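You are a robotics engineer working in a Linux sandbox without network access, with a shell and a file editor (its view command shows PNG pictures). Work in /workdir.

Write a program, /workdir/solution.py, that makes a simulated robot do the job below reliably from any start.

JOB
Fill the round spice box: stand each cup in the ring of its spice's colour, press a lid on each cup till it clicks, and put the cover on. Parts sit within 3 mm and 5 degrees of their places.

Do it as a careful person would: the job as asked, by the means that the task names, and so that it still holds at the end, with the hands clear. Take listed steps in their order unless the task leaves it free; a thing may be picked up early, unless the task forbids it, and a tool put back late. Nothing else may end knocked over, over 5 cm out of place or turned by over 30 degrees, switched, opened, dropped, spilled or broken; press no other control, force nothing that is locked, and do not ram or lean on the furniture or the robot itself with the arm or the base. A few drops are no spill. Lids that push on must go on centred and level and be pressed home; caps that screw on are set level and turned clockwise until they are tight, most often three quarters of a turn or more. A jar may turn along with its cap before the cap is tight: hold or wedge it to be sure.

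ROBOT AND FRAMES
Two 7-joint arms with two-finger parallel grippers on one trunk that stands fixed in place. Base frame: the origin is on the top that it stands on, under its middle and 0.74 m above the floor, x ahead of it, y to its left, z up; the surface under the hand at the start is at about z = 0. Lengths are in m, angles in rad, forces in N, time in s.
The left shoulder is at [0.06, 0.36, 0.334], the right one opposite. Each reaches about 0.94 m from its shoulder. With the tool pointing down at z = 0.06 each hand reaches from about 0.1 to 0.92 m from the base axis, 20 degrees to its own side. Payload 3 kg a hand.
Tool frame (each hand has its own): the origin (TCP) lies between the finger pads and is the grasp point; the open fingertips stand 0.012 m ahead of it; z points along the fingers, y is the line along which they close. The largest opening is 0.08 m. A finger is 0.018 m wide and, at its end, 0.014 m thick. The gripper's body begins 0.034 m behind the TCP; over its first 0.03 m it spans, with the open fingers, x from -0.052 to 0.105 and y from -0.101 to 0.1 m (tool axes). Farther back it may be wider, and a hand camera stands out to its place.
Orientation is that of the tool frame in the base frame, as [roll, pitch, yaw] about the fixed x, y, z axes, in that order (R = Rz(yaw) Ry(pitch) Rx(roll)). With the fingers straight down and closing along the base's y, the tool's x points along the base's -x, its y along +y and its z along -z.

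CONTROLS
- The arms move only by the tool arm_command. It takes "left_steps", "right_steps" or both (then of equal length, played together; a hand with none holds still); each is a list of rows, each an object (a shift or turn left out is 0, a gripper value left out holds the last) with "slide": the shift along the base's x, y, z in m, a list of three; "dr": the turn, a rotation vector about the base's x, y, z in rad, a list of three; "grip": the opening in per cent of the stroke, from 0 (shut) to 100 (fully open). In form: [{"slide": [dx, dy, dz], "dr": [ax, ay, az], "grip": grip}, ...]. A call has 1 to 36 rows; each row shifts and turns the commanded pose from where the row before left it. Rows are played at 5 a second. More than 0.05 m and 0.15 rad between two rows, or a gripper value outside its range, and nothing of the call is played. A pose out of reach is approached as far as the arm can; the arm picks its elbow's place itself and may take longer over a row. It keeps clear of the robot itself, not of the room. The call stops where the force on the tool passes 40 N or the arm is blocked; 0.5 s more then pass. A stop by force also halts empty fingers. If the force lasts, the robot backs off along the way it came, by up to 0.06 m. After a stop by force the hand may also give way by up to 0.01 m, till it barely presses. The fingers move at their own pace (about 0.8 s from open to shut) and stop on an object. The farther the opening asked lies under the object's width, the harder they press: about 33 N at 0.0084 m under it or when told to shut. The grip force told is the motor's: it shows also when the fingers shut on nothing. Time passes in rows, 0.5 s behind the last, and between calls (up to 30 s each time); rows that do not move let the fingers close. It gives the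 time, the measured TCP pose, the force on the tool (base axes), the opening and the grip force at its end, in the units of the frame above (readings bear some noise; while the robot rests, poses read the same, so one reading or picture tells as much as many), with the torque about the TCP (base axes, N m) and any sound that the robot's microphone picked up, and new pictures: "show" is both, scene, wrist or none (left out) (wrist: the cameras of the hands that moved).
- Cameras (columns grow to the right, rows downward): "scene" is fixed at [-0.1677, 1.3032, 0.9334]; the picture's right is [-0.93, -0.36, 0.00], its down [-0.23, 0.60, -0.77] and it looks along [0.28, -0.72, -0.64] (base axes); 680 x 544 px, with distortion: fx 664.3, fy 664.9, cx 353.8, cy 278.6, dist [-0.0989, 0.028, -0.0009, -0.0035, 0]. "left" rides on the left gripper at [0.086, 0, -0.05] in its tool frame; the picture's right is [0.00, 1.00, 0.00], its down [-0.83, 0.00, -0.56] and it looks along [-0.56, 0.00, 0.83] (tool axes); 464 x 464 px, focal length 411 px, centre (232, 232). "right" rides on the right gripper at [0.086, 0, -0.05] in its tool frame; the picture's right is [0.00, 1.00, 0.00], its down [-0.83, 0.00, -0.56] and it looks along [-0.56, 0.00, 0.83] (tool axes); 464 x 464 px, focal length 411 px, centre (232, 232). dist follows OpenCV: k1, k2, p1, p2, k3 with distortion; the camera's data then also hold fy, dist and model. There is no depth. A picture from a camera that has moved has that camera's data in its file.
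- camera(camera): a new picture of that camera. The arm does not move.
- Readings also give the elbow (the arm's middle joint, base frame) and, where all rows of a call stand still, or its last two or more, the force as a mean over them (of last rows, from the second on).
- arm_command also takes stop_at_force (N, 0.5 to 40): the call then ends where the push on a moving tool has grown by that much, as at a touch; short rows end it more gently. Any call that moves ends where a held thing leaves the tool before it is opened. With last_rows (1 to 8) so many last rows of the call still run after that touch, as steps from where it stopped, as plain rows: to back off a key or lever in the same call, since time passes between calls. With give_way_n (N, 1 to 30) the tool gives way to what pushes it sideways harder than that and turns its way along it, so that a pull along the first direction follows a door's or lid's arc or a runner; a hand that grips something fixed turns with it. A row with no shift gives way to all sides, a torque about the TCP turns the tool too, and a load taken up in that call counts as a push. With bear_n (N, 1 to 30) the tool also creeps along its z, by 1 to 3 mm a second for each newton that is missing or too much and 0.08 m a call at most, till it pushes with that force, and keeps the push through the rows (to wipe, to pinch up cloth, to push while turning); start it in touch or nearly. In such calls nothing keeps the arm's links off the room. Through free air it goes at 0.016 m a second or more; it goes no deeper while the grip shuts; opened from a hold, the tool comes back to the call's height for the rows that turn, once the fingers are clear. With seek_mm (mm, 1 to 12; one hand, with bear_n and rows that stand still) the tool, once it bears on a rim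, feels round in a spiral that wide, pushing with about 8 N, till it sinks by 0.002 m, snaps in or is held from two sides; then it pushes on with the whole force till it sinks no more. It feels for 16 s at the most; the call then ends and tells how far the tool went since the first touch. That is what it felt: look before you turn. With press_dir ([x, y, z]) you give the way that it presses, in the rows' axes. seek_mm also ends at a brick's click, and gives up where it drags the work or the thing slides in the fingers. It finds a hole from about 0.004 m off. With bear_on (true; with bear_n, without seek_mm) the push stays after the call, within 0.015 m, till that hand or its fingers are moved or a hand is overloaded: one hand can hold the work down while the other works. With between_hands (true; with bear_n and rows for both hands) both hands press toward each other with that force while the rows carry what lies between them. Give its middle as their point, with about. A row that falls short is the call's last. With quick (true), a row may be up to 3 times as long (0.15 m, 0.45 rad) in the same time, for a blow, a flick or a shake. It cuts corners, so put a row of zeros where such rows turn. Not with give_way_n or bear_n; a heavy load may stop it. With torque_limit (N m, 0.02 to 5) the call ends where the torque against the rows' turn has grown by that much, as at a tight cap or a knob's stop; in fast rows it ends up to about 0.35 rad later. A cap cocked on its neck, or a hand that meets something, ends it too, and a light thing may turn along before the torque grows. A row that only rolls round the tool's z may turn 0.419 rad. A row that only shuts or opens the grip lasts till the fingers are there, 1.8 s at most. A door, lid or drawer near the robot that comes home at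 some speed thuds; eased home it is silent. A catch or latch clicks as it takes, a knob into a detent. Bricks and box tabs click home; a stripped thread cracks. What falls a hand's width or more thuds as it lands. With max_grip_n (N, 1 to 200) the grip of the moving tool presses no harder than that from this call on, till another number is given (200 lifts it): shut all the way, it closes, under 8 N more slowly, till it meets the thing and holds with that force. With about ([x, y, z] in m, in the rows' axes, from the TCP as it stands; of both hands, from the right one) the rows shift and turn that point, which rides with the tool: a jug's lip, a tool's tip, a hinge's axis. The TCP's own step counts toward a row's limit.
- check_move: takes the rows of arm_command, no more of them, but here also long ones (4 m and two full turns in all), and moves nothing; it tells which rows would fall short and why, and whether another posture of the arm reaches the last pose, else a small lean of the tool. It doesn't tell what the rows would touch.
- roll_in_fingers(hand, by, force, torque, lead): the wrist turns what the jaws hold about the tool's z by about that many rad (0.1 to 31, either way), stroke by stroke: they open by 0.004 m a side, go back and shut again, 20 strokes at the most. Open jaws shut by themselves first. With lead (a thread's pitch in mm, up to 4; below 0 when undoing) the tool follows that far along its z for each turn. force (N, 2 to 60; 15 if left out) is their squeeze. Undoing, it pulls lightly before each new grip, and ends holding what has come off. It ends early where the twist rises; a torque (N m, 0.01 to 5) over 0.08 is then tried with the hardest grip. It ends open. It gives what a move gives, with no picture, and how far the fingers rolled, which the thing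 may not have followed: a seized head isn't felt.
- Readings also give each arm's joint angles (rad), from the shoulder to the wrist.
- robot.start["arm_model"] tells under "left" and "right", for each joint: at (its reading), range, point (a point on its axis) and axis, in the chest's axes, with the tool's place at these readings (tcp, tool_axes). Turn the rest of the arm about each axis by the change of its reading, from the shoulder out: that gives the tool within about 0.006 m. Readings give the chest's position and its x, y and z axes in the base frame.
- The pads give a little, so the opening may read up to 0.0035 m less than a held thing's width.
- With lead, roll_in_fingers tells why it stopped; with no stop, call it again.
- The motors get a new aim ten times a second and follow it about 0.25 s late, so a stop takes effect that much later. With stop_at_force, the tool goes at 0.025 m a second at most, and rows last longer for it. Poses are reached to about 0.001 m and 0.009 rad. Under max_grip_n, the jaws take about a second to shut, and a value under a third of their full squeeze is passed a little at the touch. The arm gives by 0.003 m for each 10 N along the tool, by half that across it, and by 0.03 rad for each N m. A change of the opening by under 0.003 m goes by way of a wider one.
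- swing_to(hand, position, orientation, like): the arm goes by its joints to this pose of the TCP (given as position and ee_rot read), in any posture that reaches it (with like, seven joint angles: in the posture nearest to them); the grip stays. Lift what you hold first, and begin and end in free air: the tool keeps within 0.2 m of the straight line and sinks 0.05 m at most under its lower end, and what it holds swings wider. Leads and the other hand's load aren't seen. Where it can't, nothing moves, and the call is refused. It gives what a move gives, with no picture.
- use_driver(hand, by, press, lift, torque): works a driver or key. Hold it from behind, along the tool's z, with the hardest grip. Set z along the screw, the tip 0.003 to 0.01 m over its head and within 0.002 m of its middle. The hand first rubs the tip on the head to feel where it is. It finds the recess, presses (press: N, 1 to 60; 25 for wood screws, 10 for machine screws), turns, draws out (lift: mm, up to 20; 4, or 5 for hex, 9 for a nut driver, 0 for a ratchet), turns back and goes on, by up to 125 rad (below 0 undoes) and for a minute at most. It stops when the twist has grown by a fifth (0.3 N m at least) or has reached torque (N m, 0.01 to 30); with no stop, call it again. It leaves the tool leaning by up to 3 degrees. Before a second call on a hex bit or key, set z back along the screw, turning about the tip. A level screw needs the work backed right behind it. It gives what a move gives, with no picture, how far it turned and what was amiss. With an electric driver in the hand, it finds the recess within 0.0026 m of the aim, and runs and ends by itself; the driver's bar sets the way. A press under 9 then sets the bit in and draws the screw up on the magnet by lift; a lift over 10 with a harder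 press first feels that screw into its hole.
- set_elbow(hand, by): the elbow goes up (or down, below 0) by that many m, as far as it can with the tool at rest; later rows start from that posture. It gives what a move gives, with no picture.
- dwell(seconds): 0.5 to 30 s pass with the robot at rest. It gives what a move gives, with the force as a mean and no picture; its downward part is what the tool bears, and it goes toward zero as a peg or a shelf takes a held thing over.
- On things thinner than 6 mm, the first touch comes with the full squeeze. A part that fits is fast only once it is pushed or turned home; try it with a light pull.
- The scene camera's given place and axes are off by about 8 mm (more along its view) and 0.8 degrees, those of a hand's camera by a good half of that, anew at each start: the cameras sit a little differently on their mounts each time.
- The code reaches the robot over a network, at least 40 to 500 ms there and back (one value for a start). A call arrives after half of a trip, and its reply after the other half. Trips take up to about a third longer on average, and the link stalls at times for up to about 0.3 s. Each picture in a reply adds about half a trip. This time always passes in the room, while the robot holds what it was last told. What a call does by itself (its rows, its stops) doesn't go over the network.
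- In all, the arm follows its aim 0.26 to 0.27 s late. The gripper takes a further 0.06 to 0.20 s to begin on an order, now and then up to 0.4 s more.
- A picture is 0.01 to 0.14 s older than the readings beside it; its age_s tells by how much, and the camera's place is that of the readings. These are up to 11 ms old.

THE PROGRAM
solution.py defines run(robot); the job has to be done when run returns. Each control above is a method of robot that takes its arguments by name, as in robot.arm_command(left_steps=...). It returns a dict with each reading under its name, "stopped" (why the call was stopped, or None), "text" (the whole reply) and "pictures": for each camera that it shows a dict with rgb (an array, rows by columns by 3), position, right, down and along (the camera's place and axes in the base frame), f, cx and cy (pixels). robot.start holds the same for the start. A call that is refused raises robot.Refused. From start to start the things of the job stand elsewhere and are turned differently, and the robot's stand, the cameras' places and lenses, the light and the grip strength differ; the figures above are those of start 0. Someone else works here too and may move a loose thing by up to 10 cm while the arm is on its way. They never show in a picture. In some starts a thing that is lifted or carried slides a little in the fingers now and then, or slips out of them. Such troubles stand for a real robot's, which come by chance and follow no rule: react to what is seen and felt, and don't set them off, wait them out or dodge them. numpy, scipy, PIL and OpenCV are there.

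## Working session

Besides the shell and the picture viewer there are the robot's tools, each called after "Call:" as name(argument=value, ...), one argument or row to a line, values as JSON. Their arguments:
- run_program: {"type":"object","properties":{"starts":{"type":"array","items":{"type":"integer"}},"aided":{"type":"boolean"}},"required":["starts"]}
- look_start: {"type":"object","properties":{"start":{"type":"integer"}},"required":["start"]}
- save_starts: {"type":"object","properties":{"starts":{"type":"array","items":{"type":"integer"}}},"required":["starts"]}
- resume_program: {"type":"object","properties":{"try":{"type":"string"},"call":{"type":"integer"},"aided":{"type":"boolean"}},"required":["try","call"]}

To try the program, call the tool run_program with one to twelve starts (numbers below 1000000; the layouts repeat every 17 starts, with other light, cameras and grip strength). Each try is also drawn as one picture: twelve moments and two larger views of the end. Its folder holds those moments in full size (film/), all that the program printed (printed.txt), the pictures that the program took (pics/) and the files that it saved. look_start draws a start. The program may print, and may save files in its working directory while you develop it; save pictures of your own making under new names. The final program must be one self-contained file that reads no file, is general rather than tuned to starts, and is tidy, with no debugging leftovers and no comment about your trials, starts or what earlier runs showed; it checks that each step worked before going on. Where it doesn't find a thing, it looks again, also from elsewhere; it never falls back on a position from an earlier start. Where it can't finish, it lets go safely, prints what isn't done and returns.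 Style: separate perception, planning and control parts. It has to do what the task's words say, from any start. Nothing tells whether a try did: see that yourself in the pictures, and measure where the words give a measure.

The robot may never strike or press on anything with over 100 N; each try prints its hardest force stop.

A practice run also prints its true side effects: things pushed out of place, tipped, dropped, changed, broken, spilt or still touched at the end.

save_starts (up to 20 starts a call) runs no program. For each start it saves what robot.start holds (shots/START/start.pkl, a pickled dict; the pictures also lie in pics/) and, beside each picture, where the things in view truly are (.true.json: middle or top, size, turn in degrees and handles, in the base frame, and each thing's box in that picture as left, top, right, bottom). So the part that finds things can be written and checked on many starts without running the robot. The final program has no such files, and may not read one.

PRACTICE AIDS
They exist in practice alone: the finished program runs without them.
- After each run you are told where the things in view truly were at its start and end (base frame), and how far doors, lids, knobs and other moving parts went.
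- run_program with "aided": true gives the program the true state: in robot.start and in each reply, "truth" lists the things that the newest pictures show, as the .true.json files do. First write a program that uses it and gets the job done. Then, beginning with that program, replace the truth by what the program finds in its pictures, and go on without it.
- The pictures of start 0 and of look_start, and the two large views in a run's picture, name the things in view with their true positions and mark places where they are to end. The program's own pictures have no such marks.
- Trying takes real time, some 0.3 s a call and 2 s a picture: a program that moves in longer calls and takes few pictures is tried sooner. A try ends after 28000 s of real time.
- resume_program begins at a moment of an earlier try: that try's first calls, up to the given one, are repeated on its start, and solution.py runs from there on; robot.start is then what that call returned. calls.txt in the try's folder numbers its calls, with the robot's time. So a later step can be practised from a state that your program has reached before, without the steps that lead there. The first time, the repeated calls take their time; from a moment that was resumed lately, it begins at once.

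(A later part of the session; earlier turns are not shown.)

```bash
cd /workdir; cat dev/src/d_measure.py
```

```text
# The circular edges of each thing: radius, height over its foot, and the half of the circle
# that shows (1: towards the camera, -1: away from it, 0: both).
EDGES = {
    "ring": ((0.0246, 0.0152, 0), (0.0262, 0.0171, 0), (0.0278, 0.0169, 0), (0.0234, 0.005, -1)),
    "cup": ((0.0207, 0.04, 0), (0.0219, 0.0394, 0), (0.0219, 0.0335, 1), (0.024, 0.0335, 1), (0.024, 0.0026, 1)),
    "lid": ((0.019, 0.012, 0), (0.0242, 0.012, 0), (0.0253, 0.0111, 1), (0.0253, 0.0005, 1)),
    "upturned lid": ((0.0226, 0.0115, 0), (0.0253, 0.012, 0), (0.019, 0.002, -1), (0.0253, 0.002, 1)),
    "cover": ((0.0938, 0.0296, 0), (0.1071, 0.0255, 0), (0.0144, 0.0539, -1), (0.0128, 0.0294, 1), (0.0146, 0.0414, 1)),
    "box": ((BOX_BORE, 0.0348, 0),),
}
EDGES["seated cup"] = EDGES["cup"] + 2 * EDGES["cup"][:1]  # the rim counts most: the ring's edges resemble the others
POOR_SCORE, FAIR_SCORE, SURE_SCORE = 0.2, 0.4, 0.52
FALLEN_SCORE, SEATED_SCORE, CONCLUSIVE_SCORE = 0.4, 0.45, 0.48
UPSIDE_DOWN_DOUBT = 0.05
SURE_TRUST, CERTAIN = 0.75, 99  # a part whose sightings sum to less than the first may be something else
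BOX_BONUS = 0.08  # in the box a fallen part is partly hidden, and nothing else is like it
# A held part may shift across the fingers, along their closing line and along its own axis, and it may lean.
HOLD_SPREAD = np.array([0.001, 0.0015, 0.0015, 0.015])
HOLD_DOUBT = np.array([0.002, np.inf, 0.0014, 0.035])  # a picture doesn't tell smaller changes than these


def axes_round(axis, towards):
    """Rows x, y and z of a round thing with this axis, with y turned towards a direction."""
    across = unit(np.cross(axis, towards + 1e-9))
    return np.stack([across, np.cross(across, axis), axis], -2)


def outline_of(kind, foot, axis, eye):
    """Points on the edges of a round thing that an eye sees, from its foot, and the edges' directions there."""
    frame, points, tangents = axes_round(axis, eye - foot), [], []
    for radius, height, half in EDGES[kind]:
        outward = heading(np.linspace(0, 2 * np.pi, 72 if radius < 0.05 else 200, endpoint=False)) @ frame
        outward = outward[half * (outward @ (eye - foot) - radius) >= 0]
        points.append(radius * outward + height * axis)
        tangents.append(np.cross(axis, outward))
    radius, off_axis = SHAPES["cup"].radius, frame[1] @ (eye - foot)
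    if kind == "cup" and off_axis > 2 * radius:
        for side in np.arcsin(radius / off_axis) * np.array([1, -1]) + (0, np.pi):
            points.append(radius * heading(side) @ frame + np.linspace(0.004, 0.03, 20)[:, None] * axis)
            tangents.append(np.tile(axis, (20, 1)))
    return np.vstack(points), np.vstack(tangents)


def in_plain_sight(points, eye, cylinders):
    """Which points no upright cylinder hides from the eye."""
    clear = np.ones(len(points), bool)
    for x, y, radius, top, *bore in cylinders:
        run = (eye - points)[:, :2] * (np.clip(top - points[:, 2], 0, None) / (eye[2] - points[:, 2]))[:, None]
        start = points[:, :2] - (x, y)
        if bore:
            clear &= np.linalg.norm(start + run, axis=1) < bore[0]
        else:
            share = np.clip(-(start * run).sum(1) / ((run ** 2).sum(1) + 1e-12), 0, 1)
            clear &= (np.linalg.norm(start + share[:, None] * run, axis=1) > radius) | (points[:, 2] > top)
    return clear


def at_pixels(image, pixels, interpolation=cv2.INTER_LINEAR):
    return cv2.remap(image, np.float32(pixels).clip(-9, 9999), None, interpolation)


def edge_agreement(view, points, tangents, edges=None, counted=None):
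    """For rows of outlines (n, m, 3): how well the picture's edges run along each (up to 1)."""
    pixels = view.project(points)
    x, y = np.moveaxis(view.project(points + 1e-4 * tangents) - pixels, -1, 0)
    edges = at_pixels(view.edges if edges is None else edges, pixels)
    along = (edges[..., 0] * (y * y - x * x) - edges[..., 1] * 2 * x * y) / (x * x + y * y + 1e-12)
    return np.average(along, 1, counted)


@dataclass
class Fix:
    """A measured place, how well the edges agree with it, and the share of them that showed."""
    foot: np.ndarray
    score: float
    shown: float


def agreement_map(view, kind, foot, reach, step, cylinders):
    """A grid of feet round this one, how well an upright thing on each suits the picture, and how much of it shows."""
    points, tangents = outline_of(kind, foot, UP, view.position)
    seen = in_plain_sight(foot + points, view.position, cylinders) & view.shows(foot + points)
    feet = level_grid(foot, reach, step)
    if seen.sum() < 30:
        return feet, np.zeros(feet.shape[:2]), 0.0
    scores = edge_agreement(view, feet.reshape(-1, 1, 3) + points[seen], tangents[seen])
    return feet, scores.reshape(feet.shape[:2]), seen.mean()


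def locate(view, kind, foot, reach, cylinders=()):
    """The exact place of an upright thing that stands within reach of this foot, at its height."""
    step = view.pixel_size(foot)
    for half, step in ((reach, step), (step, step / 5)):
        feet, scores, shown = agreement_map(view, kind, foot, half, step, cylinders)
        foot = feet.reshape(-1, 3)[scores.argmax()] if shown else foot
    return Fix(foot, scores.max(), shown)


def upturned_lid_at(view, foot, reach):
    """The lid near this spot of the table as a fallen part, if it lies upside down; else None."""
    upright, upturned = (locate(view, kind, foot, reach) for kind in ("lid", "upturned lid"))
    if upturned.score < max(upright.score, FAIR_SCORE):
        return None
    return Part("lid", upturned.foot + SHAPES["lid"].height * UP, trust=CERTAIN, fallen=True, axis=-UP)


def fit_hold(view, grip, reach, seed):
    """The change of the grip, within this reach, with which the part's outline suits the picture best, and a score."""
    (position, rotation), height = view.tool, SHAPES[grip.kind].height
    top, frame, change = grip.foot + height * grip.axis, grip.frame, np.zeros(4)

    def misfit(changes, edges, points, tangents):
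        tilt = turn(1, changes[3] - change[3]) @ rotation.T
        outlines = position + (top + changes[:3].T[:, None] @ frame) @ rotation.T + points @ tilt
        doubt = 0.035 * np.tanh((changes.T / HOLD_SPREAD) ** 2).sum(1)
        return doubt - edge_agreement(view, outlines, tangents @ tilt, edges)

    swarm = np.random.default_rng(seed).normal(0, 0.4, (300, 4)).clip(-1, 1) * reach
    for edges in (view.edges + cv2.GaussianBlur(view.edges, (0, 0), 3), view.edges):
        found = grip.changed(change)
        points, tangents = outline_of(grip.kind, found.foot, found.axis, (view.position - position) @ rotation)
        seen = view.shows(position + (found.foot + points) @ rotation.T)
        if seen.sum() < 30:
            return change, 0.0
        fit = differential_evolution(
            misfit, np.outer(reach, (-1, 1)), (edges, points[seen] - height * found.axis, tangents[seen]), "rand1bin",
            maxiter=40, init=swarm, tol=0, mutation=(0.3, 0.7), recombination=0.9, seed=seed, polish=False,
            vectorized=True, updating="deferred")
        swarm, change = fit.population[np.argsort(fit.population_energies)[:80]], fit.x
    return change, -fit.fun


def locate_held(view, grip):
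    """How a part really sits between the fingers, and a score. The search widens until it is found."""
    change, score = np.zeros(4), 0.0
    for seed, (across, along, lean) in enumerate(((0.001, 0.002, 0.03), (0.001, 0.008, 0.03), (0.0015, 0.008, 0.15),
                                                  (0.0015, 0.012, 0.3), (0.006, 0.012, 0.15), (0.012, 0.012, 0.3))):
        trial = fit_hold(view, grip, np.array([across, 0.002, along, lean]), seed)
        if trial[1] > score + 0.03 * seed:
            change, score = trial
        if score > SURE_SCORE:
            break
    return grip.changed(change * (np.abs(change) > HOLD_DOUBT)), score


def update_parts(scene, view, half):
    """Bring the parts on the table up to date with what a picture shows so far round its middle."""
    sighted = [part for part in find_parts(view, view.aim(), half)
               if np.linalg.norm(part.foot - scene.box.centre) > BOX_RADIUS + SHAPES[part.kind].radius - 0.015
               and all(np.linalg.norm((part.foot - other.middle)[:2]) > 0.03 for other in scene.parts if other.fallen)]
    for part in [part for part in scene.parts if not part.fallen]:
        same = [other for other in sighted if (other.kind, other.spice) == (part.kind, part.spice)
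                and np.linalg.norm(other.foot - part.foot) < 0.025]
        fix = locate(view, part.kind, same[0].foot if same else part.foot, 0.006, scene.cylinders(but=part))
        if same:
            sighted.remove(same[0])
            part.foot, part.trust = fix.foot, part.trust + same[0].trust
        elif fix.shown > 0.85 and fix.score < FAIR_SCORE and np.abs(part.foot - view.aim()).max() < half:
            scene.parts.remove(part)
    scene.parts += sighted


def box_outlines(box):
    """For what is uppermost in each ring, and for the wall: its kind, its foot and what may hide it."""
    uppermost = {"empty": ("ring", 0), "cup": ("seated cup", SHAPES["cup"].seat), "lid": ("lid", SHAPES["lid"].seat)}
    rings = [(kind, box.ring(i) + height * UP, box.cylinders(but=i))
             for i in range(7) for kind, height in [uppermost[box.state(i)]]]
    return rings + [("box", box.centre, box.cylinders()[1:])]


def best_box_nearby(view, box):
    """The box shifted and turned a little, so that all its edges together suit the picture best."""
    step, reach, yaws = 0.0005, 0.005, np.linspace(-0.05, 0.05, 15)
    shifts, votes = level_grid(np.zeros(3), reach, step), 0
    for kind, foot, around in box_outlines(box):
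        feet, scores, shown = agreement_map(view, kind, foot, reach + 0.0035, step, around)
        cells = (box.centre + (turn(2, yaws) @ (foot - box.centre))[:, None, None] + shifts - feet[0, 0]) / step
        scores = cv2.GaussianBlur(scores, (3, 3), 0.6)
        votes = votes + shown * ndimage.map_coordinates(scores, [cells[..., 1], cells[..., 0]], order=1)
    votes = votes - 40 * (np.linalg.norm(shifts, axis=2) + RING_SPACING * np.abs(yaws)[:, None, None])
    yaw, *cell = np.unravel_index(votes.argmax(), votes.shape)
    return replace(box, centre=box.centre + shifts[tuple(cell)], yaw=box.yaw + yaws[yaw])


def confirm_box(view, box):
    """The box where a close picture shows it; None if it isn't about at its place."""
    box = best_box_nearby(view, box)
    fixes = [locate(view, kind, foot, 0.0008, around) for kind, foot, around in box_outlines(box)]
    weights = np.array([fix.shown if fix.shown > 0.25 else 0 for fix in fixes])
    if weights.sum() < 0.5 or np.average([fix.score for fix in fixes], 0, weights) < FAIR_SCORE:
        return None
    shift = np.average([fix.foot - foot for fix, (_, foot, _) in zip(fixes, box_outlines(box))], 0, weights)
    return replace(box, centre=box.centre + shift)


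def locate_seat(view, box, kind, ring):
    """Where a part's foot belongs, by the ring or the cup that it goes onto if that shows well."""
    seat = box.seat(kind, ring)
    below, foot, around = box_outlines(box)[ring]
    fix = locate(view, below, foot, 0.0008, around)
    note("seat", fix, (fix.foot - foot) * 1e3)
    return np.r_[fix.foot[:2], seat[2]] if kind != "cover" and fix.score > FAIR_SCORE and fix.shown > 0.3 else seat


def is_in_place(view, box, kind, ring):
    """Whether the picture shows the part on its seat, rather than what was there before."""
    around = box.cylinders(but=ring)
    now = locate(view, kind, box.seat(kind, ring), 0.003, around)
    before = locate(view, "cup", box.seat("cup", ring), 0.002, around).score if kind == "lid" else 0
    note("seated", now, (now.foot - box.seat(kind, ring)) * 1e3, round(before, 2))
    return now.score > max(FAIR_SCORE, before)


def locate_box(view, box):
    """The box at or near its last place; None if the picture doesn't show it."""
    found = confirm_box(view, box)
    rough = None if found else find_box(view, box, view.aim(), 0.22)
    return confirm_box(view, rough[1]) if rough else found


def calibrate(views, box):
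    """The corrections of the cameras' places that make their pictures of the empty box agree.

    Gives them with the box as they show it; None if no corrections do that.
    """
    values = np.r_[np.zeros(12), box.centre[:2], box.yaw]

    def apply(values):
        for view in views:
            view.correct(values[:12].reshape(2, 6)[HANDS.index(view.hand)])
        return replace(box, centre=np.r_[values[12:14], 0], yaw=values[14])

    def misses(values, sightings):
        trial = apply(values)
        return np.concatenate([view.project(trial.ring(i) + RING_HEIGHT * UP) - pixel for view, i, pixel in sightings]
                              + [0.3 * values[:12] / np.tile(np.repeat((0.005, 0.008), 3), 2)])

    for reach in (0.004, 0.002, 0.0015):
        sightings, placed_box = [], apply(values)
        for view in views:
            rough = find_box(view, placed_box, placed_box.centre, 0.125) if reach > 0.003 else (0, placed_box)
            rings = box_outlines(rough[1])[:7] if rough else []
            fixes = [locate(view, kind, foot, reach, around) for kind, foot, around in rings]
            sightings += [(view, i, view.project(fix.foot + RING_HEIGHT * UP))
                          for i, fix in enumerate(fixes) if fix.score > FAIR_SCORE and fix.shown > 0.7]
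        if any(sum(view.hand == hand for view, *_ in sightings) < 14 for hand in HANDS):
            return None
        fit = least_squares(misses, values, loss="soft_l1", f_scale=0.4, x_scale=1e-3, args=(sightings,))
        values = fit.x
    if np.percentile(np.abs(fit.fun[:-12]), 90) > 1.5:
        return None
    return dict(zip(HANDS, values[:12].reshape(2, 6))), apply(values)


# The edges of a part however it lies: as in EDGES, and the range in which they show, as the
# sine of the eye's elevation over the part's own level.
FALLEN_EDGES = {
    "cup": ((0.0207, 0.04, 0, 0.1, 1), (0.024, 0.0335, 1, 0.3, 1), (0.024, 0.0026, 1, 0.1, 1),
            (0.0219, 0.0394, 1, -0.8, 0.1), (0.0218, 0, 0, -0.7, 0.1), (0.024, 0.0026, 0, -1, -0.6),
            (0.024, 0.0335, 1, -1, -0.6)),
    "lid": ((0.019, 0.012, 0, 0.1, 1), (0.025, 0.0115, -1, 0.1, 1), (0.025, 0.0115, 1, -1, 1),
            (0.0253, 0.0005, 1, -1, 1), (0.0253, 0.0005, -1, -1, 0), (0.0226, 0.0005, 0, -1, -0.6),
            (0.019, 0.01, -1, -1, -0.6)),
    "cover": tuple((*edge, -1, 1) for edge in EDGES["cover"]),
}


def edge_table(kind, count):
    """Points from a part's foot (y towards the eye), the edge's direction at each, and the range in which it shows."""
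    shape, angles = SHAPES[kind], (np.arange(count) + 0.5) * 2 * np.pi / count
    rows = [(*(radius * heading(angle) + height * UP), *heading(angle + np.pi / 2), *shows)
            for radius, height, half, *shows in FALLEN_EDGES[kind] for angle in angles if half * np.sin(angle) >= 0]
    if kind != "cover":
        flanks = np.linspace(0, 0.85 * shape.height, round(count * shape.height / 0.13) + 2)[1:-1]
        rows += [(*(shape.radius * heading(angle) + height * UP), *UP, -0.9, 0.9)
                 for height in flanks for angle in (0.1, np.pi - 0.1)]
    return np.array(rows)


def unexplained_edges(view, scene):
    """The picture's edges, with those of the known things toned down."""
    weight = np.ones(view.edges.shape[:2], np.float32)
    for kind, foot, around in box_outlines(scene.box) + [(part.kind, part.foot, []) for part in scene.parts]:
        points = foot + outline_of(kind, foot, UP, view.position)[0]
        for pixel in view.project(points[in_plain_sight(points, view.position, around)]).clip(-9, 9999):
            cv2.circle(weight, pixel.round().astype(int).tolist(), 2, 0.3, -1)
    return view.edges * weight[..., None]


def betters_nearby(points, scores):
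    """For each point, how many in the same small cube have a higher score."""
    cubes = np.floor(points / 0.015) @ [1e6, 1e3, 1]
    order = np.lexsort((-scores, cubes))
    return (np.arange(len(order)) - np.searchsorted(cubes[order], cubes[order]))[np.argsort(order)]


class FallenPartSearch:
    """Finds a part that may lie any way round: many random poses, of which the best climb to better ones."""

    def __init__(self, views, scene, kind, spot, reach):
        self.views, self.scene, self.kind, self.spot, self.reach = views, scene, kind, spot * LEVEL, reach
        self.cylinders, self.random = scene.box.cylinders() + scene.part_cylinders(), np.random.default_rng()
        self.grid = level_grid(self.spot, reach + 0.12, 0.001)
        self.relief = 0.003 * sum(cylinder_distance(self.grid + z * UP, self.cylinders) < -0.002
                                  for z in np.arange(0, 0.05, 0.003))
        self.horizons = [self.horizon(view) for view in views]
        self.new_edges = [unexplained_edges(view, scene) for view in views]
        seated = [Part("lid", scene.box.seat("lid", ring)) for ring in scene.box.lidded]
        self.known = np.array([scene.box.centre - UP] + [part.middle for part in scene.parts + seated])

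    def ground(self, points):
        """The height of the known things under these points."""
        cells = ((points - self.grid[0, 0]) / 0.001).astype(int).clip(0, len(self.grid) - 1)
        return self.relief[cells[..., 1], cells[..., 0]]

    def horizon(self, view):
        """For each pixel the height under which the known things hide what lies on its ray."""
        rays = view.rays()
        heights = np.zeros(rays.shape[:2], np.float32)
        for z in np.arange(0, 0.05, 0.003):
            heights[self.ground(view.position + rays * (z - view.position[2]) / rays[..., 2:]) > z + 0.002] = z
        return heights

    def plausibility(self, middles, axes):
        """Below 0 for a part that would be sunk in the table or in other things; a little less when upside down."""
        solid = {"cup": 0.018, "lid": -0.004, "cover": 0.0}[self.kind]
        sunk = np.maximum.reduce([half_height(self.kind, axes[:, 2]) - middles[:, 2],
                                  solid - cylinder_distance(middles, self.cylinders),
                                  0.012 - cdist(middles, self.known).min(1)])
        return UPSIDE_DOWN_DOUBT * np.minimum(axes[:, 2], 0) - 100 * np.clip(sunk - 0.002, 0, None)

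    def agreement(self, middles, axes, view, edges, horizon, table):
        """How well one picture's edges suit a part in each of these poses; hidden edges count less against it."""
        sight = unit(view.position - middles)
        frames, elevation = axes_round(axes, sight), (sight * axes).sum(1, keepdims=True)
        points = middles[:, None] + (table[:, :3] - SHAPES[self.kind].height / 2 * UP) @ frames
        facing = (elevation >= table[:, 6]) & (elevation <= table[:, 7])
        shown = facing & (points[..., 2] >= at_pixels(horizon, view.project(points), cv2.INTER_NEAREST))
        agreement = edge_agreement(view, points, table[:, 3:6] @ frames, edges, shown + 1e-6)
        return agreement * shown.sum(1) * 2 / (shown.sum(1) + facing.sum(1))

    def scores(self, middles, axes, pictures, table):
        batches = np.array_split(np.arange(len(axes)), len(axes) // 1000 + 1)
        return self.plausibility(middles, axes) + np.concatenate([
            np.mean([self.agreement(middles[batch], axes[batch], *picture, table)
                     for picture in zip(self.views, pictures, self.horizons)], 0) for batch in batches])

    def resting_height(self, middles, axes):
        """Of the middle of a part that is let down, turned like this, onto the table or what stands there."""
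        shape = SHAPES[self.kind]
        rim = (shape.radius - 0.002) * heading(np.arange(10) * np.pi / 5)
        top = (0.026 if self.kind == "cover" else shape.height) * UP
        body = np.vstack([rim + top] + {"cup": [rim, rim / 2], "lid": [rim, rim / 2 + top], "cover": []}[self.kind])
        points = middles[:, None] * LEVEL + (body - shape.height / 2 * UP) @ axes_round(axes, UP)
        return np.maximum((self.ground(points) - points[..., 2]).max(1), half_height(self.kind, axes[:, 2]))

    def shaken(self, poses, spread):
        """Poses (middle and axis) after a random step that moves the part's rim by about so much."""
        steps = self.random.normal(0, spread, (2, len(poses), 3))
        return poses[:, :3] + steps[0], unit(poses[:, 3:6] + steps[1] / SHAPES[self.kind].radius)

    def guesses(self, count):
        """Random poses round the spot that have settled a little, as a fallen part does."""
        upright = 10 if self.kind == "cover" else self.random.choice([0, 0, 0, 4], (count, 1))
        axes = unit(self.random.normal(0, 1, (count, 3)) + upright * UP)
        offsets = np.sqrt(self.random.random((count, 1))) * heading(self.random.uniform(0, 2 * np.pi, count))
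        poses = np.c_[self.spot + self.reach * offsets + UP, axes]
        for _ in range(12):
            middles, axes = self.shaken(poses, 0.003)
            middles[:, 2] = self.resting_height(middles, axes)
            poses = np.where(middles[:, 2:] < poses[:, 2:3], np.c_[middles, axes], poses)
        in_box = np.linalg.norm(poses[:, :2] - self.scene.box.centre[:2], axis=1) < BOX_RADIUS + 0.01
        poses[:, 2] += in_box * 0.017 * self.random.random(count) ** 3
        return poses[poses[:, 2] < 0.057 + SHAPES[self.kind].height / 2]

    def climb(self, middles, axes, pictures, table, keep, spreads):
        """So many of these poses, good and spread out, bettered by random steps of these sizes (mm); the best first."""
        scores = self.scores(middles, axes, pictures, table)
        order = np.argsort(0.02 * np.log1p(betters_nearby(middles, scores)) - scores)
        poses = np.c_[middles, axes, scores][order[:keep]]
        for spread in np.repeat(spreads, 6):
            middles, axes = self.shaken(poses, spread / 1000)
            trials = np.c_[middles, axes, self.scores(middles, axes, pictures, table)]
            poses = np.where(trials[:, 6:] > poses[:, 6:], trials, poses)
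        poses = poses[np.argsort(-poses[:, 6])]
        return poses[:, :3], poses[:, 3:6], poses[0, 6]

    def polish(self, middle, axis):
        """The exact pose near this one, either way up. Its trust is its mean score by all edges and by new ones."""
        middles, axes = np.repeat([(middle, axis), (middle, -axis)], 30, 0).transpose(1, 0, 2)
        table, all_edges = edge_table(self.kind, 60), [view.edges for view in self.views]
        middles, axes, score = self.climb(middles, axes, all_edges, table, 60, (2, 1.5, 1, 1, 0.5, 0.3, 0.2))
        in_box = np.linalg.norm(middles[0] - self.scene.box.centre) < BOX_RADIUS
        bonus = BOX_BONUS * in_box - UPSIDE_DOWN_DOUBT * min(axes[0, 2], 0)
        trust = (score + self.scores(middles[:1], axes[:1], self.new_edges, table)[0]) / 2 + bonus
        return Part(self.kind, middles[0] - SHAPES[self.kind].height / 2 * axes[0], "", trust, True, axes[0])

    def on_seats(self):
        """The poses that suit the pictures best at the seats near the spot that lack such a part."""
        seats = [self.scene.box.seat(self.kind, ring) for ring in self.scene.box.lacking(self.kind)]
        return [self.polish(Part(self.kind, seat).middle, UP)
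                for seat in seats if np.linalg.norm(seat - self.spot) < self.reach]

    def find(self):
        """The likeliest such part round the spot."""
        soft = [2 * cv2.GaussianBlur(edges, (0, 0), 2.5) for edges in self.new_edges]
        mixed = [(a + b) / 2 for a, b in zip(self.new_edges, soft)]
        middles, axes = np.hsplit(np.vstack([self.guesses(100000) for _ in range(3 if self.reach > 0.1 else 1)]), 2)
        for pictures, points, keep, spreads in ((soft, 12, 12000, (3, 2)), (soft, 12, 4000, (2.5, 2, 1.5, 1.5)),
                                                (mixed, 18, 1500, (2, 1.5, 1.5, 1, 1, 1, 0.7)),
                                                (self.new_edges, 36, 200, (1.5, 1, 1, 0.7, 0.7, 0.5, 0.5, 0.3))):
            middles, axes, _ = self.climb(middles, axes, pictures, edge_table(self.kind, points), keep, spreads)
        return max([self.polish(middles[0], axes[0])] + self.on_seats(), key=lambda part: part.trust)


def seat_taken_by(part, box, clicked):
    """The ring in which a fallen part has come to sit as it should; None if there is none."""
    limits = {"cup": (0.003, 0.15), "lid": (0.004, 0.2) if clicked else (0.0015, 0.06), "cover": (0.002, 0.018)}
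    height, tilt = limits[part.kind]
    for ring in box.lacking(part.kind):
        off = part.foot - box.seat(part.kind, ring)
        belongs = part.kind != "cup" or part.spice == box.spices[ring]
        if belongs and np.linalg.norm(off[:2]) < 0.005 and off[2] < height and part.axis[2] > np.cos(tilt):
            return ring
    return None
```

```bash
cd /workdir; cat dev/src/e_plan.py
```

```text
# ======================================================================================
# Planning
# ======================================================================================

LIFT = 0.075          # from a grasp or a seat up to where the hand looks and travels
LOOSE_HEIGHT = 0.055  # nothing that may be moved about is taller
TRAVEL_MARGIN = 0.018
CARRY_TILT = 0.12
LEANS = (0.0, 0.15, -0.15, 0.3, -0.3, 0.45, -0.45, 0.6, -0.55, 0.75, 0.86)
LAST_JOINT_STEPS = np.linspace(JOINT_LOW[6] + 0.06, JOINT_HIGH[6] - 0.06, 45)
ANY_YAW = np.radians(np.arange(0, 360, 7.5))
RELAY_COST = 1.5
# Each arm waits high up on its own side, with the fingers down.
WAITING = np.array([-1.45, -0.64, 0.0, 2.36, 0.0, 1.42, -0.2])
WALL_BACK, WALL_SIDE = 0.76, -0.815  # walls are too tall for the map; no part of an arm goes past this x and this y


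def cylinder_distance(points, cylinders):
    """From each point to the nearest upright cylinder (x, y, radius, top, and a tube's bore); below 0 inside."""
    least = np.full(points.shape[:-1], np.inf)
    for x, y, radius, top, *bore in cylinders:
        off_axis, over = np.hypot(points[..., 0] - x, points[..., 1] - y), points[..., 2] - top
        out = np.maximum(off_axis - radius, bore[0] - off_axis) if bore else off_axis - radius
        least = np.minimum(least, np.where((out > 0) & (over > 0), np.hypot(out, over), np.maximum(out, over)))
    return least


def placed(points, position, rotation):
    return position[:, None] + points @ rotation.transpose(0, 2, 1)


def standard_grip(hand, kind, lean, short=0.0):
    """The usual hold on a part; leaning fingers may stop short of its middle by so much."""
    fingertip = 0.012 * np.cos(lean) + 0.009 * abs(np.sin(lean))
    grasp = np.array([0.006 * np.sin(lean) + short * np.sign(lean), 0, SHAPES[kind].grip_height + fingertip])
    return Grip(hand, kind, lean, -grasp @ tool_rotation(0, lean))


def holds_on(part):
    """Where the usual grip could close on a part that lies any way round: its foot, yaws, the width, and a cost.

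    It closes across the part, or between top and bottom if those are about upright; higher holds are less sure.
    """
    shape, upright = SHAPES[part.kind], part.axis[2]
    pads, lying = shape.grip_height + 0.005, np.sqrt(1 - min(upright ** 2, 1))
    closing = np.abs(heading(ANY_YAW + np.pi / 2) @ part.axis)
    across = part.middle + (pads - shape.height / 2) * upright * part.axis
    holds = [(across + higher * UP, closing < 0.2, shape.grip_width, 80 * higher)
             for higher in np.arange(0, 0.011 * lying + 0.005 * (part.kind == "cup") + 1e-4, 0.0045)]
    if lying > 0.8:
        uphill = unit(UP - upright * part.axis)
        holds += [(part.middle + higher * uphill, closing > 0.98 * lying, shape.height, 80 * higher - 1)
                  for higher in (0.012, 0.018, 0.023)]
    return [(point - pads * UP, yaws, width, cost)
            for point, suited, width, cost in holds for yaws in np.array_split(ANY_YAW[suited], 2)]


def open_to_grasp(grip):
    return SHAPES[grip.kind].grip_width + 0.018


def open_to_release(grip):
    return SHAPES[grip.kind].grip_width + 0.0055


def way_up(low, rotation):
    """Three tool positions from a low one up. A leaning hand also backs off, so that its camera sees the spot."""
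    back = -0.7 * LIFT * rotation[..., 2] * LEVEL
    return [low, low + 0.45 * LIFT * UP + 0.2 * back, low + LIFT * UP + back]


def posture_cost(joints):
    """Low for an arm with its elbow up and well bent, its forearm not twisted, and far from its joints' ends."""
    margin = joint_margin(joints)
    return ((8 * np.clip(0.4 - margin, 0, None) ** 2 + 120 * np.clip(0.16 - margin, 0, None) ** 2).sum(-1)
            + 0.12 * (joints[..., [2, 4]] ** 2).sum(-1) + 3 * np.clip(1.0 - joints[..., 3], 0, None) ** 2
            + 6 * np.clip(np.abs(joints[..., 4]) - 1.7, 0, None) ** 2)


def travel_cost(start, goal):
    return 0.12 * np.linalg.norm(goal - start, axis=-1)


def search_areas(kind, box, lost_at=None, spots=()):
    """Where to look for a fallen part, as middles and radii: the box and two spots beside it, the likeliest first."""
    near = box.centre if lost_at is None else lost_at * LEVEL
    spots = [*spots] + [near] * all(np.linalg.norm(spot - near) > 0.04 for spot in spots)

    def remoteness(area):
        return np.linalg.norm(area[0] - near) - area[1] / 2

    beside = sorted(((spot, 0.06) for spot in spots if np.linalg.norm(spot - box.centre) > BOX_RADIUS), key=remoteness)
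    return sorted([(box.centre, 0.135 if kind == "lid" else 0.15)] + beside[:2], key=remoteness)


@dataclass
class Stance:
    """A way to bring a grip down on a spot: the arm's joints above it and at it."""
    grip: Grip
    foot: np.ndarray
    yaw: float
    high: np.ndarray
    low: np.ndarray
    opening: float
    cost: float
    on_box: bool = False

    def is_like(self, other):
        return (np.linalg.norm(self.foot - other.foot) < 0.015 and abs(wrap(self.yaw - other.yaw)) < 0.4
                and abs(self.grip.lean - other.grip.lean) < 0.2)


class Planner:
    """Finds postures and paths that keep clear of the robot, the clutter and the parts."""

    def __init__(self):
        self.random = np.random.default_rng(0)
        self.set_clutter(np.full(MAP_SHAPE[:2], TALL_HEIGHT))

    def set_clutter(self, heights):
        self.heights, solid = heights, heights[..., None] > np.arange(MAP_SHAPE[2]) * MAP_CELL
        self.clutter = (ndimage.distance_transform_edt(~solid) - ndimage.distance_transform_edt(solid)) * MAP_CELL

    def fixed_distance(self, points):
        cells = np.moveaxis((points - MAP_CORNER) / MAP_CELL, -1, 0)
        return np.minimum.reduce([ndimage.map_coordinates(self.clutter, cells, order=1, mode="nearest"),
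                                  cylinder_distance(points, STAND),
                                  WALL_BACK - points[..., 0], points[..., 1] - WALL_SIDE])

    def is_cluttered(self, spot):
        return self.fixed_distance(spot[None] * LEVEL + 0.01 * UP)[0] < 0.012

    def arm_clearance(self, hand, joints, other_arm):
        """The least distance of the arm from itself, the other arm and the room; the hand counts for the first two."""
        spheres = arm_spheres(*link_frames(hand, joints))
        a, b = SELF_PAIRS
        own = np.linalg.norm(spheres[:, a] - spheres[:, b], axis=2) - SPHERE_RADIUS[a] - SPHERE_RADIUS[b]
        others = arm_spheres(*link_frames(OTHER[hand], other_arm))[0]
        apart = cdist(spheres.reshape(-1, 3), others) - SPHERE_RADIUS
        apart = apart.min(1).reshape(len(spheres), -1) - SPHERE_RADIUS - 0.015
        links = (SPHERE_LINK >= 2) & (SPHERE_LINK < 7)
        centres = spheres[:, links]
        room = np.minimum.reduce([self.fixed_distance(centres), centres[..., 2] - LOOSE_HEIGHT, centres[..., 0] + 0.33])
        return np.minimum.reduce([own.min(1), apart.min(1), (room - SPHERE_RADIUS[links]).min(1)])

    def travel_clearance(self, hand, joints, other_arm, grip):
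        """The same with the hand and its load, which must pass over all loose things."""
        outline = hand_outline(FULL_OPENING) if grip is None else np.vstack([hand_outline(0.05), grip.outline()])
        points = placed(outline, *tool_pose(hand, joints))
        room = np.minimum(self.fixed_distance(points), points[..., 2] - LOOSE_HEIGHT)
        return np.minimum(room.min(1), self.arm_clearance(hand, joints, other_arm))

    # ---- where the arm stands to grasp, to set down and to look

    def postures(self, hand, position, rotation, margin):
        """All joint solutions (4, poses, steps, 7) over the last joint's range; NaN where there is none."""
        count, steps = len(position), len(LAST_JOINT_STEPS)
        last_joint = np.tile(LAST_JOINT_STEPS, count)
        joints = all_postures(hand, position.repeat(steps, 0), rotation.repeat(steps, 0), last_joint)
        joints[~(joint_margin(joints).min(2) > margin)] = np.nan
        return joints.reshape(4, count, steps, 7)

    def finger_room(self, way, rotation, cylinders, opening):
        """For each way down, the least gap between the hand and the things round it."""
        middle = way[0].mean(0)
        near = [c for c in cylinders if np.hypot(c[0] - middle[0], c[1] - middle[1]) < c[2] + 0.2]
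        outline, gap = hand_outline(opening), np.inf
        body, shut_tubes = outline[:, 2] < -0.03, [c[:4] for c in near if c[4:]]  # only fingers may go into the box
        for position in way:
            points = placed(outline, position, rotation)
            distance = np.minimum(self.fixed_distance(points), cylinder_distance(points, near))
            distance[:, body] = np.minimum(distance[:, body], cylinder_distance(points[:, body], shut_tubes))
            gap = np.minimum(gap, np.where(points[..., 2].min(1) > 0.0005, distance.min(1), -1))
        return gap

    def stances(self, grip, foot, yaws, cylinders, opening, margin):
        """The best stances that bring the grip down on a spot between these cylinders.

        A single yaw is one that was chosen before; it may have lost a little of its room since.
        """
        low, rotation = grip.tool_poses(foot, yaws)
        way = way_up(low, rotation)
        gap = self.finger_room(way, rotation, cylinders, opening)
        fits = np.nonzero(gap > (0.0007 if len(yaws) > 1 else -0.0003))[0]
        if not len(fits):
            return []
        lows, highs = (self.postures(grip.hand, end[fits], rotation[fits], margin) for end in (way[0], way[2]))
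        branch, pose, step = np.nonzero(np.abs(lows - highs).max(3) < 0.6)
        lows, highs, pose = lows[branch, pose, step], highs[branch, pose, step], fits[pose]
        cost = (posture_cost(lows) + posture_cost(highs)) / 2 + 0.004 / (gap[pose] + 0.002)
        order = np.argsort(cost)[:500]
        if not len(order):
            return []
        clear = np.minimum(*(self.arm_clearance(grip.hand, joints[order], WAITING) for joints in (lows, highs)))
        cost[order] += 60 * np.clip(0.02 - clear, 0, None)
        chosen = []
        for i in sorted(order[clear > 0.001], key=cost.__getitem__):
            if len(chosen) < 14 and all(np.abs(highs[i] - stance.high).max() > 0.35 for stance in chosen):
                chosen.append(Stance(grip, foot, yaws[pose[i]], highs[i], lows[i], opening, cost[i]))
        return chosen

    def viewpoints(self, hand, target, distance, slant, yaws, start):
        """Postures, best first, from which the camera looks at a point, by so much off the vertical."""
        rotation = tool_rotation(yaws, CAMERA_LEAN - slant)
        sight = rotation @ np.array([-np.sin(CAMERA_LEAN), 0, np.cos(CAMERA_LEAN)])
        joints = self.postures(hand, target - distance * sight - rotation @ CAMERA_PLACE, rotation, 0.08).reshape(-1, 7)
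        joints = joints[~np.isnan(joints[:, 0])]
        joints = joints[np.argsort(posture_cost(joints) + travel_cost(start, joints))[:300]]
        if not len(joints):
            return []
        chosen = []
        for posture in joints[self.travel_clearance(hand, joints, WAITING, None) > TRAVEL_MARGIN]:
            if all(np.abs(posture - earlier).max() > 0.5 for earlier in chosen):
                chosen.append(posture)
        return chosen[:4]

    def table_stances(self, grip, foot, scene, part=None):
        """For taking this part from the table, or for setting one down on it."""
        cylinders = scene.cylinders(but=part) + (part.cylinders()[:-1] if part else [])
        fingertips = ((hand_outline(open_to_grasp(grip)) - grip.foot) @ grip.axis).min()
        foot = np.r_[foot[:2], max(foot[2], 0.0015 - fingertips)]
        return self.stances(grip, foot, ANY_YAW, cylinders, open_to_grasp(grip), 0.03)

    def still_fits(self, stance, scene, part=None):
        """Whether a stance on the table has its room with things as they are now."""
        cylinders = scene.part_cylinders(but=part) + scene.box.cylinders()
        return bool(self.stances(stance.grip, stance.foot, np.array([stance.yaw]), cylinders, stance.opening, 0.03))

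    def seat_stances(self, grip, scene, ring, yaws=None):
        """For a cup or a lid in this ring, or for the cover on the box."""
        if abs(grip.lean) > 0.5 or grip.askew:
            return []
        box = scene.box
        stances = self.stances(grip, box.seat(grip.kind, ring), box.yaw + ANY_YAW if yaws is None else yaws,
                               scene.part_cylinders() + box.cylinders(but=ring), open_to_release(grip), 0.06)
        return [replace(stance, cost=stance.cost + posture_cost(stance.low) + 6 * grip.lean ** 2, on_box=True)
                for stance in stances]

    def transfers(self, part, scene, ring, joints):
        """Ways to move a part, best first: a stance to take it, and one on which it can then be brought down.

        That is over its seat if the same grip serves there; else over a spot where it can be taken anew.
        """
        seats = {(hand, lean): self.seat_stances(standard_grip(hand, part.kind, lean), scene, ring)
                 for hand in HANDS for lean in LEANS}
        least, finisher = min(((stances[0].cost, hand) for (hand, _), stances in seats.items() if stances),
                              default=(0, None))
        options = []
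        for lean, short in [(lean, 0) for lean in LEANS] + [(lean, 0.004) for lean in LEANS[-3:]]:
            penalty = (1.5 if lean > 0 else 4) * lean ** 2 + 200 * short
            if finisher is None or (len(options) > 8 and sorted(cost for cost, *_ in options)[8] < least + penalty):
                continue
            for hand in HANDS:
                for take in self.table_stances(standard_grip(hand, part.kind, lean, short), part.foot, scene, part):
                    onward = [seat.cost + travel_cost(take.high, seat.high) for seat in seats[hand, lean]]
                    cost = take.cost + penalty + travel_cost(joints[hand], take.high)
                    cost += travel_cost(joints[OTHER[hand]], WAITING)
                    if onward:
                        options.append((cost + min(onward), take, True))
                    options.append((cost + least + RELAY_COST, take, False))
        rest = replace(scene, parts=[other for other in scene.parts if other is not part])
        for _, take, direct in sorted(options, key=lambda option: option[0])[:24]:
            if direct:
                put = next(self.to_seat(take.grip, rest, ring, take.high), None)
            else:
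                put = next(self.to_table(take.grip, scene, take.high, finisher), None)
            if put:
                yield take, put

    def rescues(self, part, scene, joints, failed):
        """Ways to take a part as it lies, also in a tight spot, and to stand it on the table as upright as can be.

        Those that are like a stance that has failed come later.
        """
        shape, options = SHAPES[part.kind], []
        cylinders = scene.part_cylinders(but=part) + scene.box.cylinders()
        tipping = np.arctan(2 * shape.radius / shape.height)
        for (foot, yaws, width, doubt), hand, lean, spare in product(holds_on(part), HANDS, LEANS, (0.014, 0.005)):
            grip = standard_grip(hand, part.kind, lean)
            for take in self.stances(grip, foot, yaws, cylinders, width + spare, 0.03)[:4]:
                held = grip.taken(part, grip.tool_poses(take.foot, take.yaw))
                awkward = 6 * (held.askew / tipping) ** 4 + 2 * held.askew + 3 * held.lean ** 2 + 2 * lean ** 2
                risk = doubt - 100 * spare + 3 * sum(take.is_like(stance) for stance in failed)
                options.append((take.cost + travel_cost(joints[hand], take.high) + awkward + risk, take, held))
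        for _, take, held in sorted(options, key=lambda option: option[0])[:24]:
            put = next(self.to_table(held, scene, take.high, held.hand), None)
            if put:
                yield take, put

    def reachable(self, stances, start):
        """Of the best few stances, those to which the load can be carried upright."""
        for stance in sorted(stances, key=lambda stance: stance.cost + travel_cost(start, stance.high))[:3]:
            if self.route(stance.grip.hand, start, stance.high, WAITING, stance.grip, 40):
                yield stance

    def to_seat(self, grip, scene, ring, start):
        yield from self.reachable(self.seat_stances(grip, scene, ring), start)

    def to_table(self, grip, scene, start, next_hand):
        for spot in self.free_spots(grip.kind, scene, tool_pose(grip.hand, start)[0][0], {grip.hand, next_hand}):
            yield from self.reachable(self.table_stances(grip, spot, scene), start)

    def free_spots(self, kind, scene, near, hands):
        """Spots of bare table that are handy for these hands, best first."""
        spots = map_points()[::2, ::2].reshape(-1, 3)
        spots = spots[(np.abs(spots[:, 0] - 0.33) < 0.24) & (np.abs(spots[:, 1] - scene.box.centre[1]) < 0.4)]
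        room = np.minimum(cylinder_distance(spots, scene.cylinders()), self.fixed_distance(spots + 0.1 * UP) - 0.02)
        room = np.minimum(room, self.fixed_distance(spots + 0.01 * UP)) - SHAPES[kind].radius
        cost = 0.5 * np.linalg.norm(spots - near, axis=1) + 15 * np.clip(0.06 - room, 0, None)
        for hand in hands:
            reach = np.linalg.norm((spots - SHOULDER * MIRROR[hand])[:, :2], axis=1)
            cost += 8 * np.clip(np.abs(reach - 0.53) - 0.14, 0, None)
        chosen = []
        for i in np.argsort(cost):
            if len(chosen) < 3 and room[i] > 0.02 and all(np.linalg.norm(spots[i] - spot) > 0.06 for spot in chosen):
                chosen.append(spots[i])
        return chosen

    # ---- how it gets there

    def waiting_posture(self, hand, grip):
        """Out of the other arm's way, with any load upright."""
        return Route(self, hand, WAITING, WAITING, WAITING, grip).levelled(WAITING[None], 0.0)[0]

    def route(self, hand, start, goal, other_arm, grip=None, tries=150):
        """Postures between which the arm can swing by its joints, a load kept upright; None if none are found."""
        return Route(self, hand, start, goal, other_arm, grip).search(tries)


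class Route:
    """A search for one path: straight if it can be, else by two trees that grow together."""

    def __init__(self, planner, hand, start, goal, other_arm, grip):
        self.planner, self.hand, self.other_arm, self.grip = planner, hand, other_arm, grip
        self.ends = np.array([start, goal])
        self.end_clearance = planner.travel_clearance(hand, self.ends, other_arm, grip)
        heights, rotations = tool_pose(hand, self.ends)
        self.floor = heights[:, 2].min() + 0.005
        self.end_tilt = self.tilt(rotations).max() if grip else 0

    def tilt(self, rotation):
        return np.arccos(np.clip((rotation @ self.grip.axis)[:, 2], -1, 1))

    def allowed(self, joints):
        """The margin grows from what the two ends have to the full one."""
        away = np.linalg.norm(joints[:, None] - self.ends, axis=2)
        needed = np.minimum((self.end_clearance - 0.002 + 0.02 * away).min(1), TRAVEL_MARGIN)
        good = self.planner.travel_clearance(self.hand, joints, self.other_arm, self.grip) >= needed
        good &= joint_margin(joints).min(1) > min(0.03, joint_margin(self.ends).min() - 1e-6)
        return good & (self.tilt(tool_pose(self.hand, joints)[1]) <= self.end_tilt + CARRY_TILT) if self.grip else good

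    def line(self, a, b, step):
        return np.linspace(a, b, int(np.abs(b - a).max() / step) + 3)

    def levelled(self, joints, slack):
        """The nearest postures with the load upright, but for this slack, and the hand no lower than at the ends."""
        for _ in range(8):
            position, rotation, jacobian = tool_jacobian(self.hand, joints)
            error = np.clip(self.floor - position[:, 2:], 0, None)
            if self.grip:
                righting = unit(np.cross(rotation @ self.grip.axis, UP) + 1e-12)[:, :2]
                error = np.c_[error, righting * np.clip(self.tilt(rotation) - slack, 0, None)[:, None]]
            step = least_step(jacobian[:, 2:2 + error.shape[1]], error)
            joints = np.clip(joints + step, JOINT_LOW + 0.04, JOINT_HIGH - 0.04)
        return joints

    def advance(self, a, b):
        """The postures that can be passed on the levelled way from a to b, and whether they get there."""
        way = self.line(a, b, 0.05)
        way[1:-1] = self.levelled(way[1:-1], self.end_tilt)
        good = self.allowed(way[1:]) & (np.abs(np.diff(way, axis=0)).max(1) < 0.15)
        return way[1:1 + np.cumprod(good).sum()], good.all()

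    def can_swing(self, a, b):
        way = self.line(a, b, 0.03)
        position = tool_pose(self.hand, way)[0]
        straight = np.linspace(position[0], position[-1], len(way))
        return (np.linalg.norm(position - straight, axis=1).max() < 0.12
                and position[:, 2].min() > position[[0, -1], 2].min() - 0.03 and self.allowed(way).all())

    def shortened(self, way):
        swings, at = [], 0
        while at < len(way) - 1:
            reach = len(way) - 1 - at
            while reach > 1 and not self.can_swing(way[at], way[at + reach]):
                reach = int(reach * 0.75)
            at += reach
            swings.append(way[at])
        return swings

    def search(self, tries):
        start, goal = self.ends
        way, arrived = self.advance(start, goal)
        if arrived:
            return self.shortened([start, *way])
        trees = [[[start]], [[goal]]]  # each a list of ways from its root
        random = self.planner.random
        for attempt in range(tries):
            middle = start + random.uniform(-0.1, 1.1) * (goal - start)
            aim = np.clip(middle + random.normal(0, 0.25 + attempt / 120, (1, 7)), JOINT_LOW, JOINT_HIGH)
            aim = self.levelled(aim, self.end_tilt)[0]
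            grown = []
            for tree in trees[::1 if attempt % 2 else -1]:
                branch = min(tree, key=lambda known: np.linalg.norm(known[-1] - aim))
                way, arrived = self.advance(branch[-1], aim)
                if len(way) < 2:
                    break
                tree += [[*branch, *way[:count]] for count in (*range(6, len(way), 6), len(way))]
                grown.append(tree[-1])
                aim = way[-1]
            if len(grown) == 2 and arrived:
                there, back = grown[::1 if attempt % 2 else -1]
                return self.shortened(there + back[-2::-1])
        return None
```

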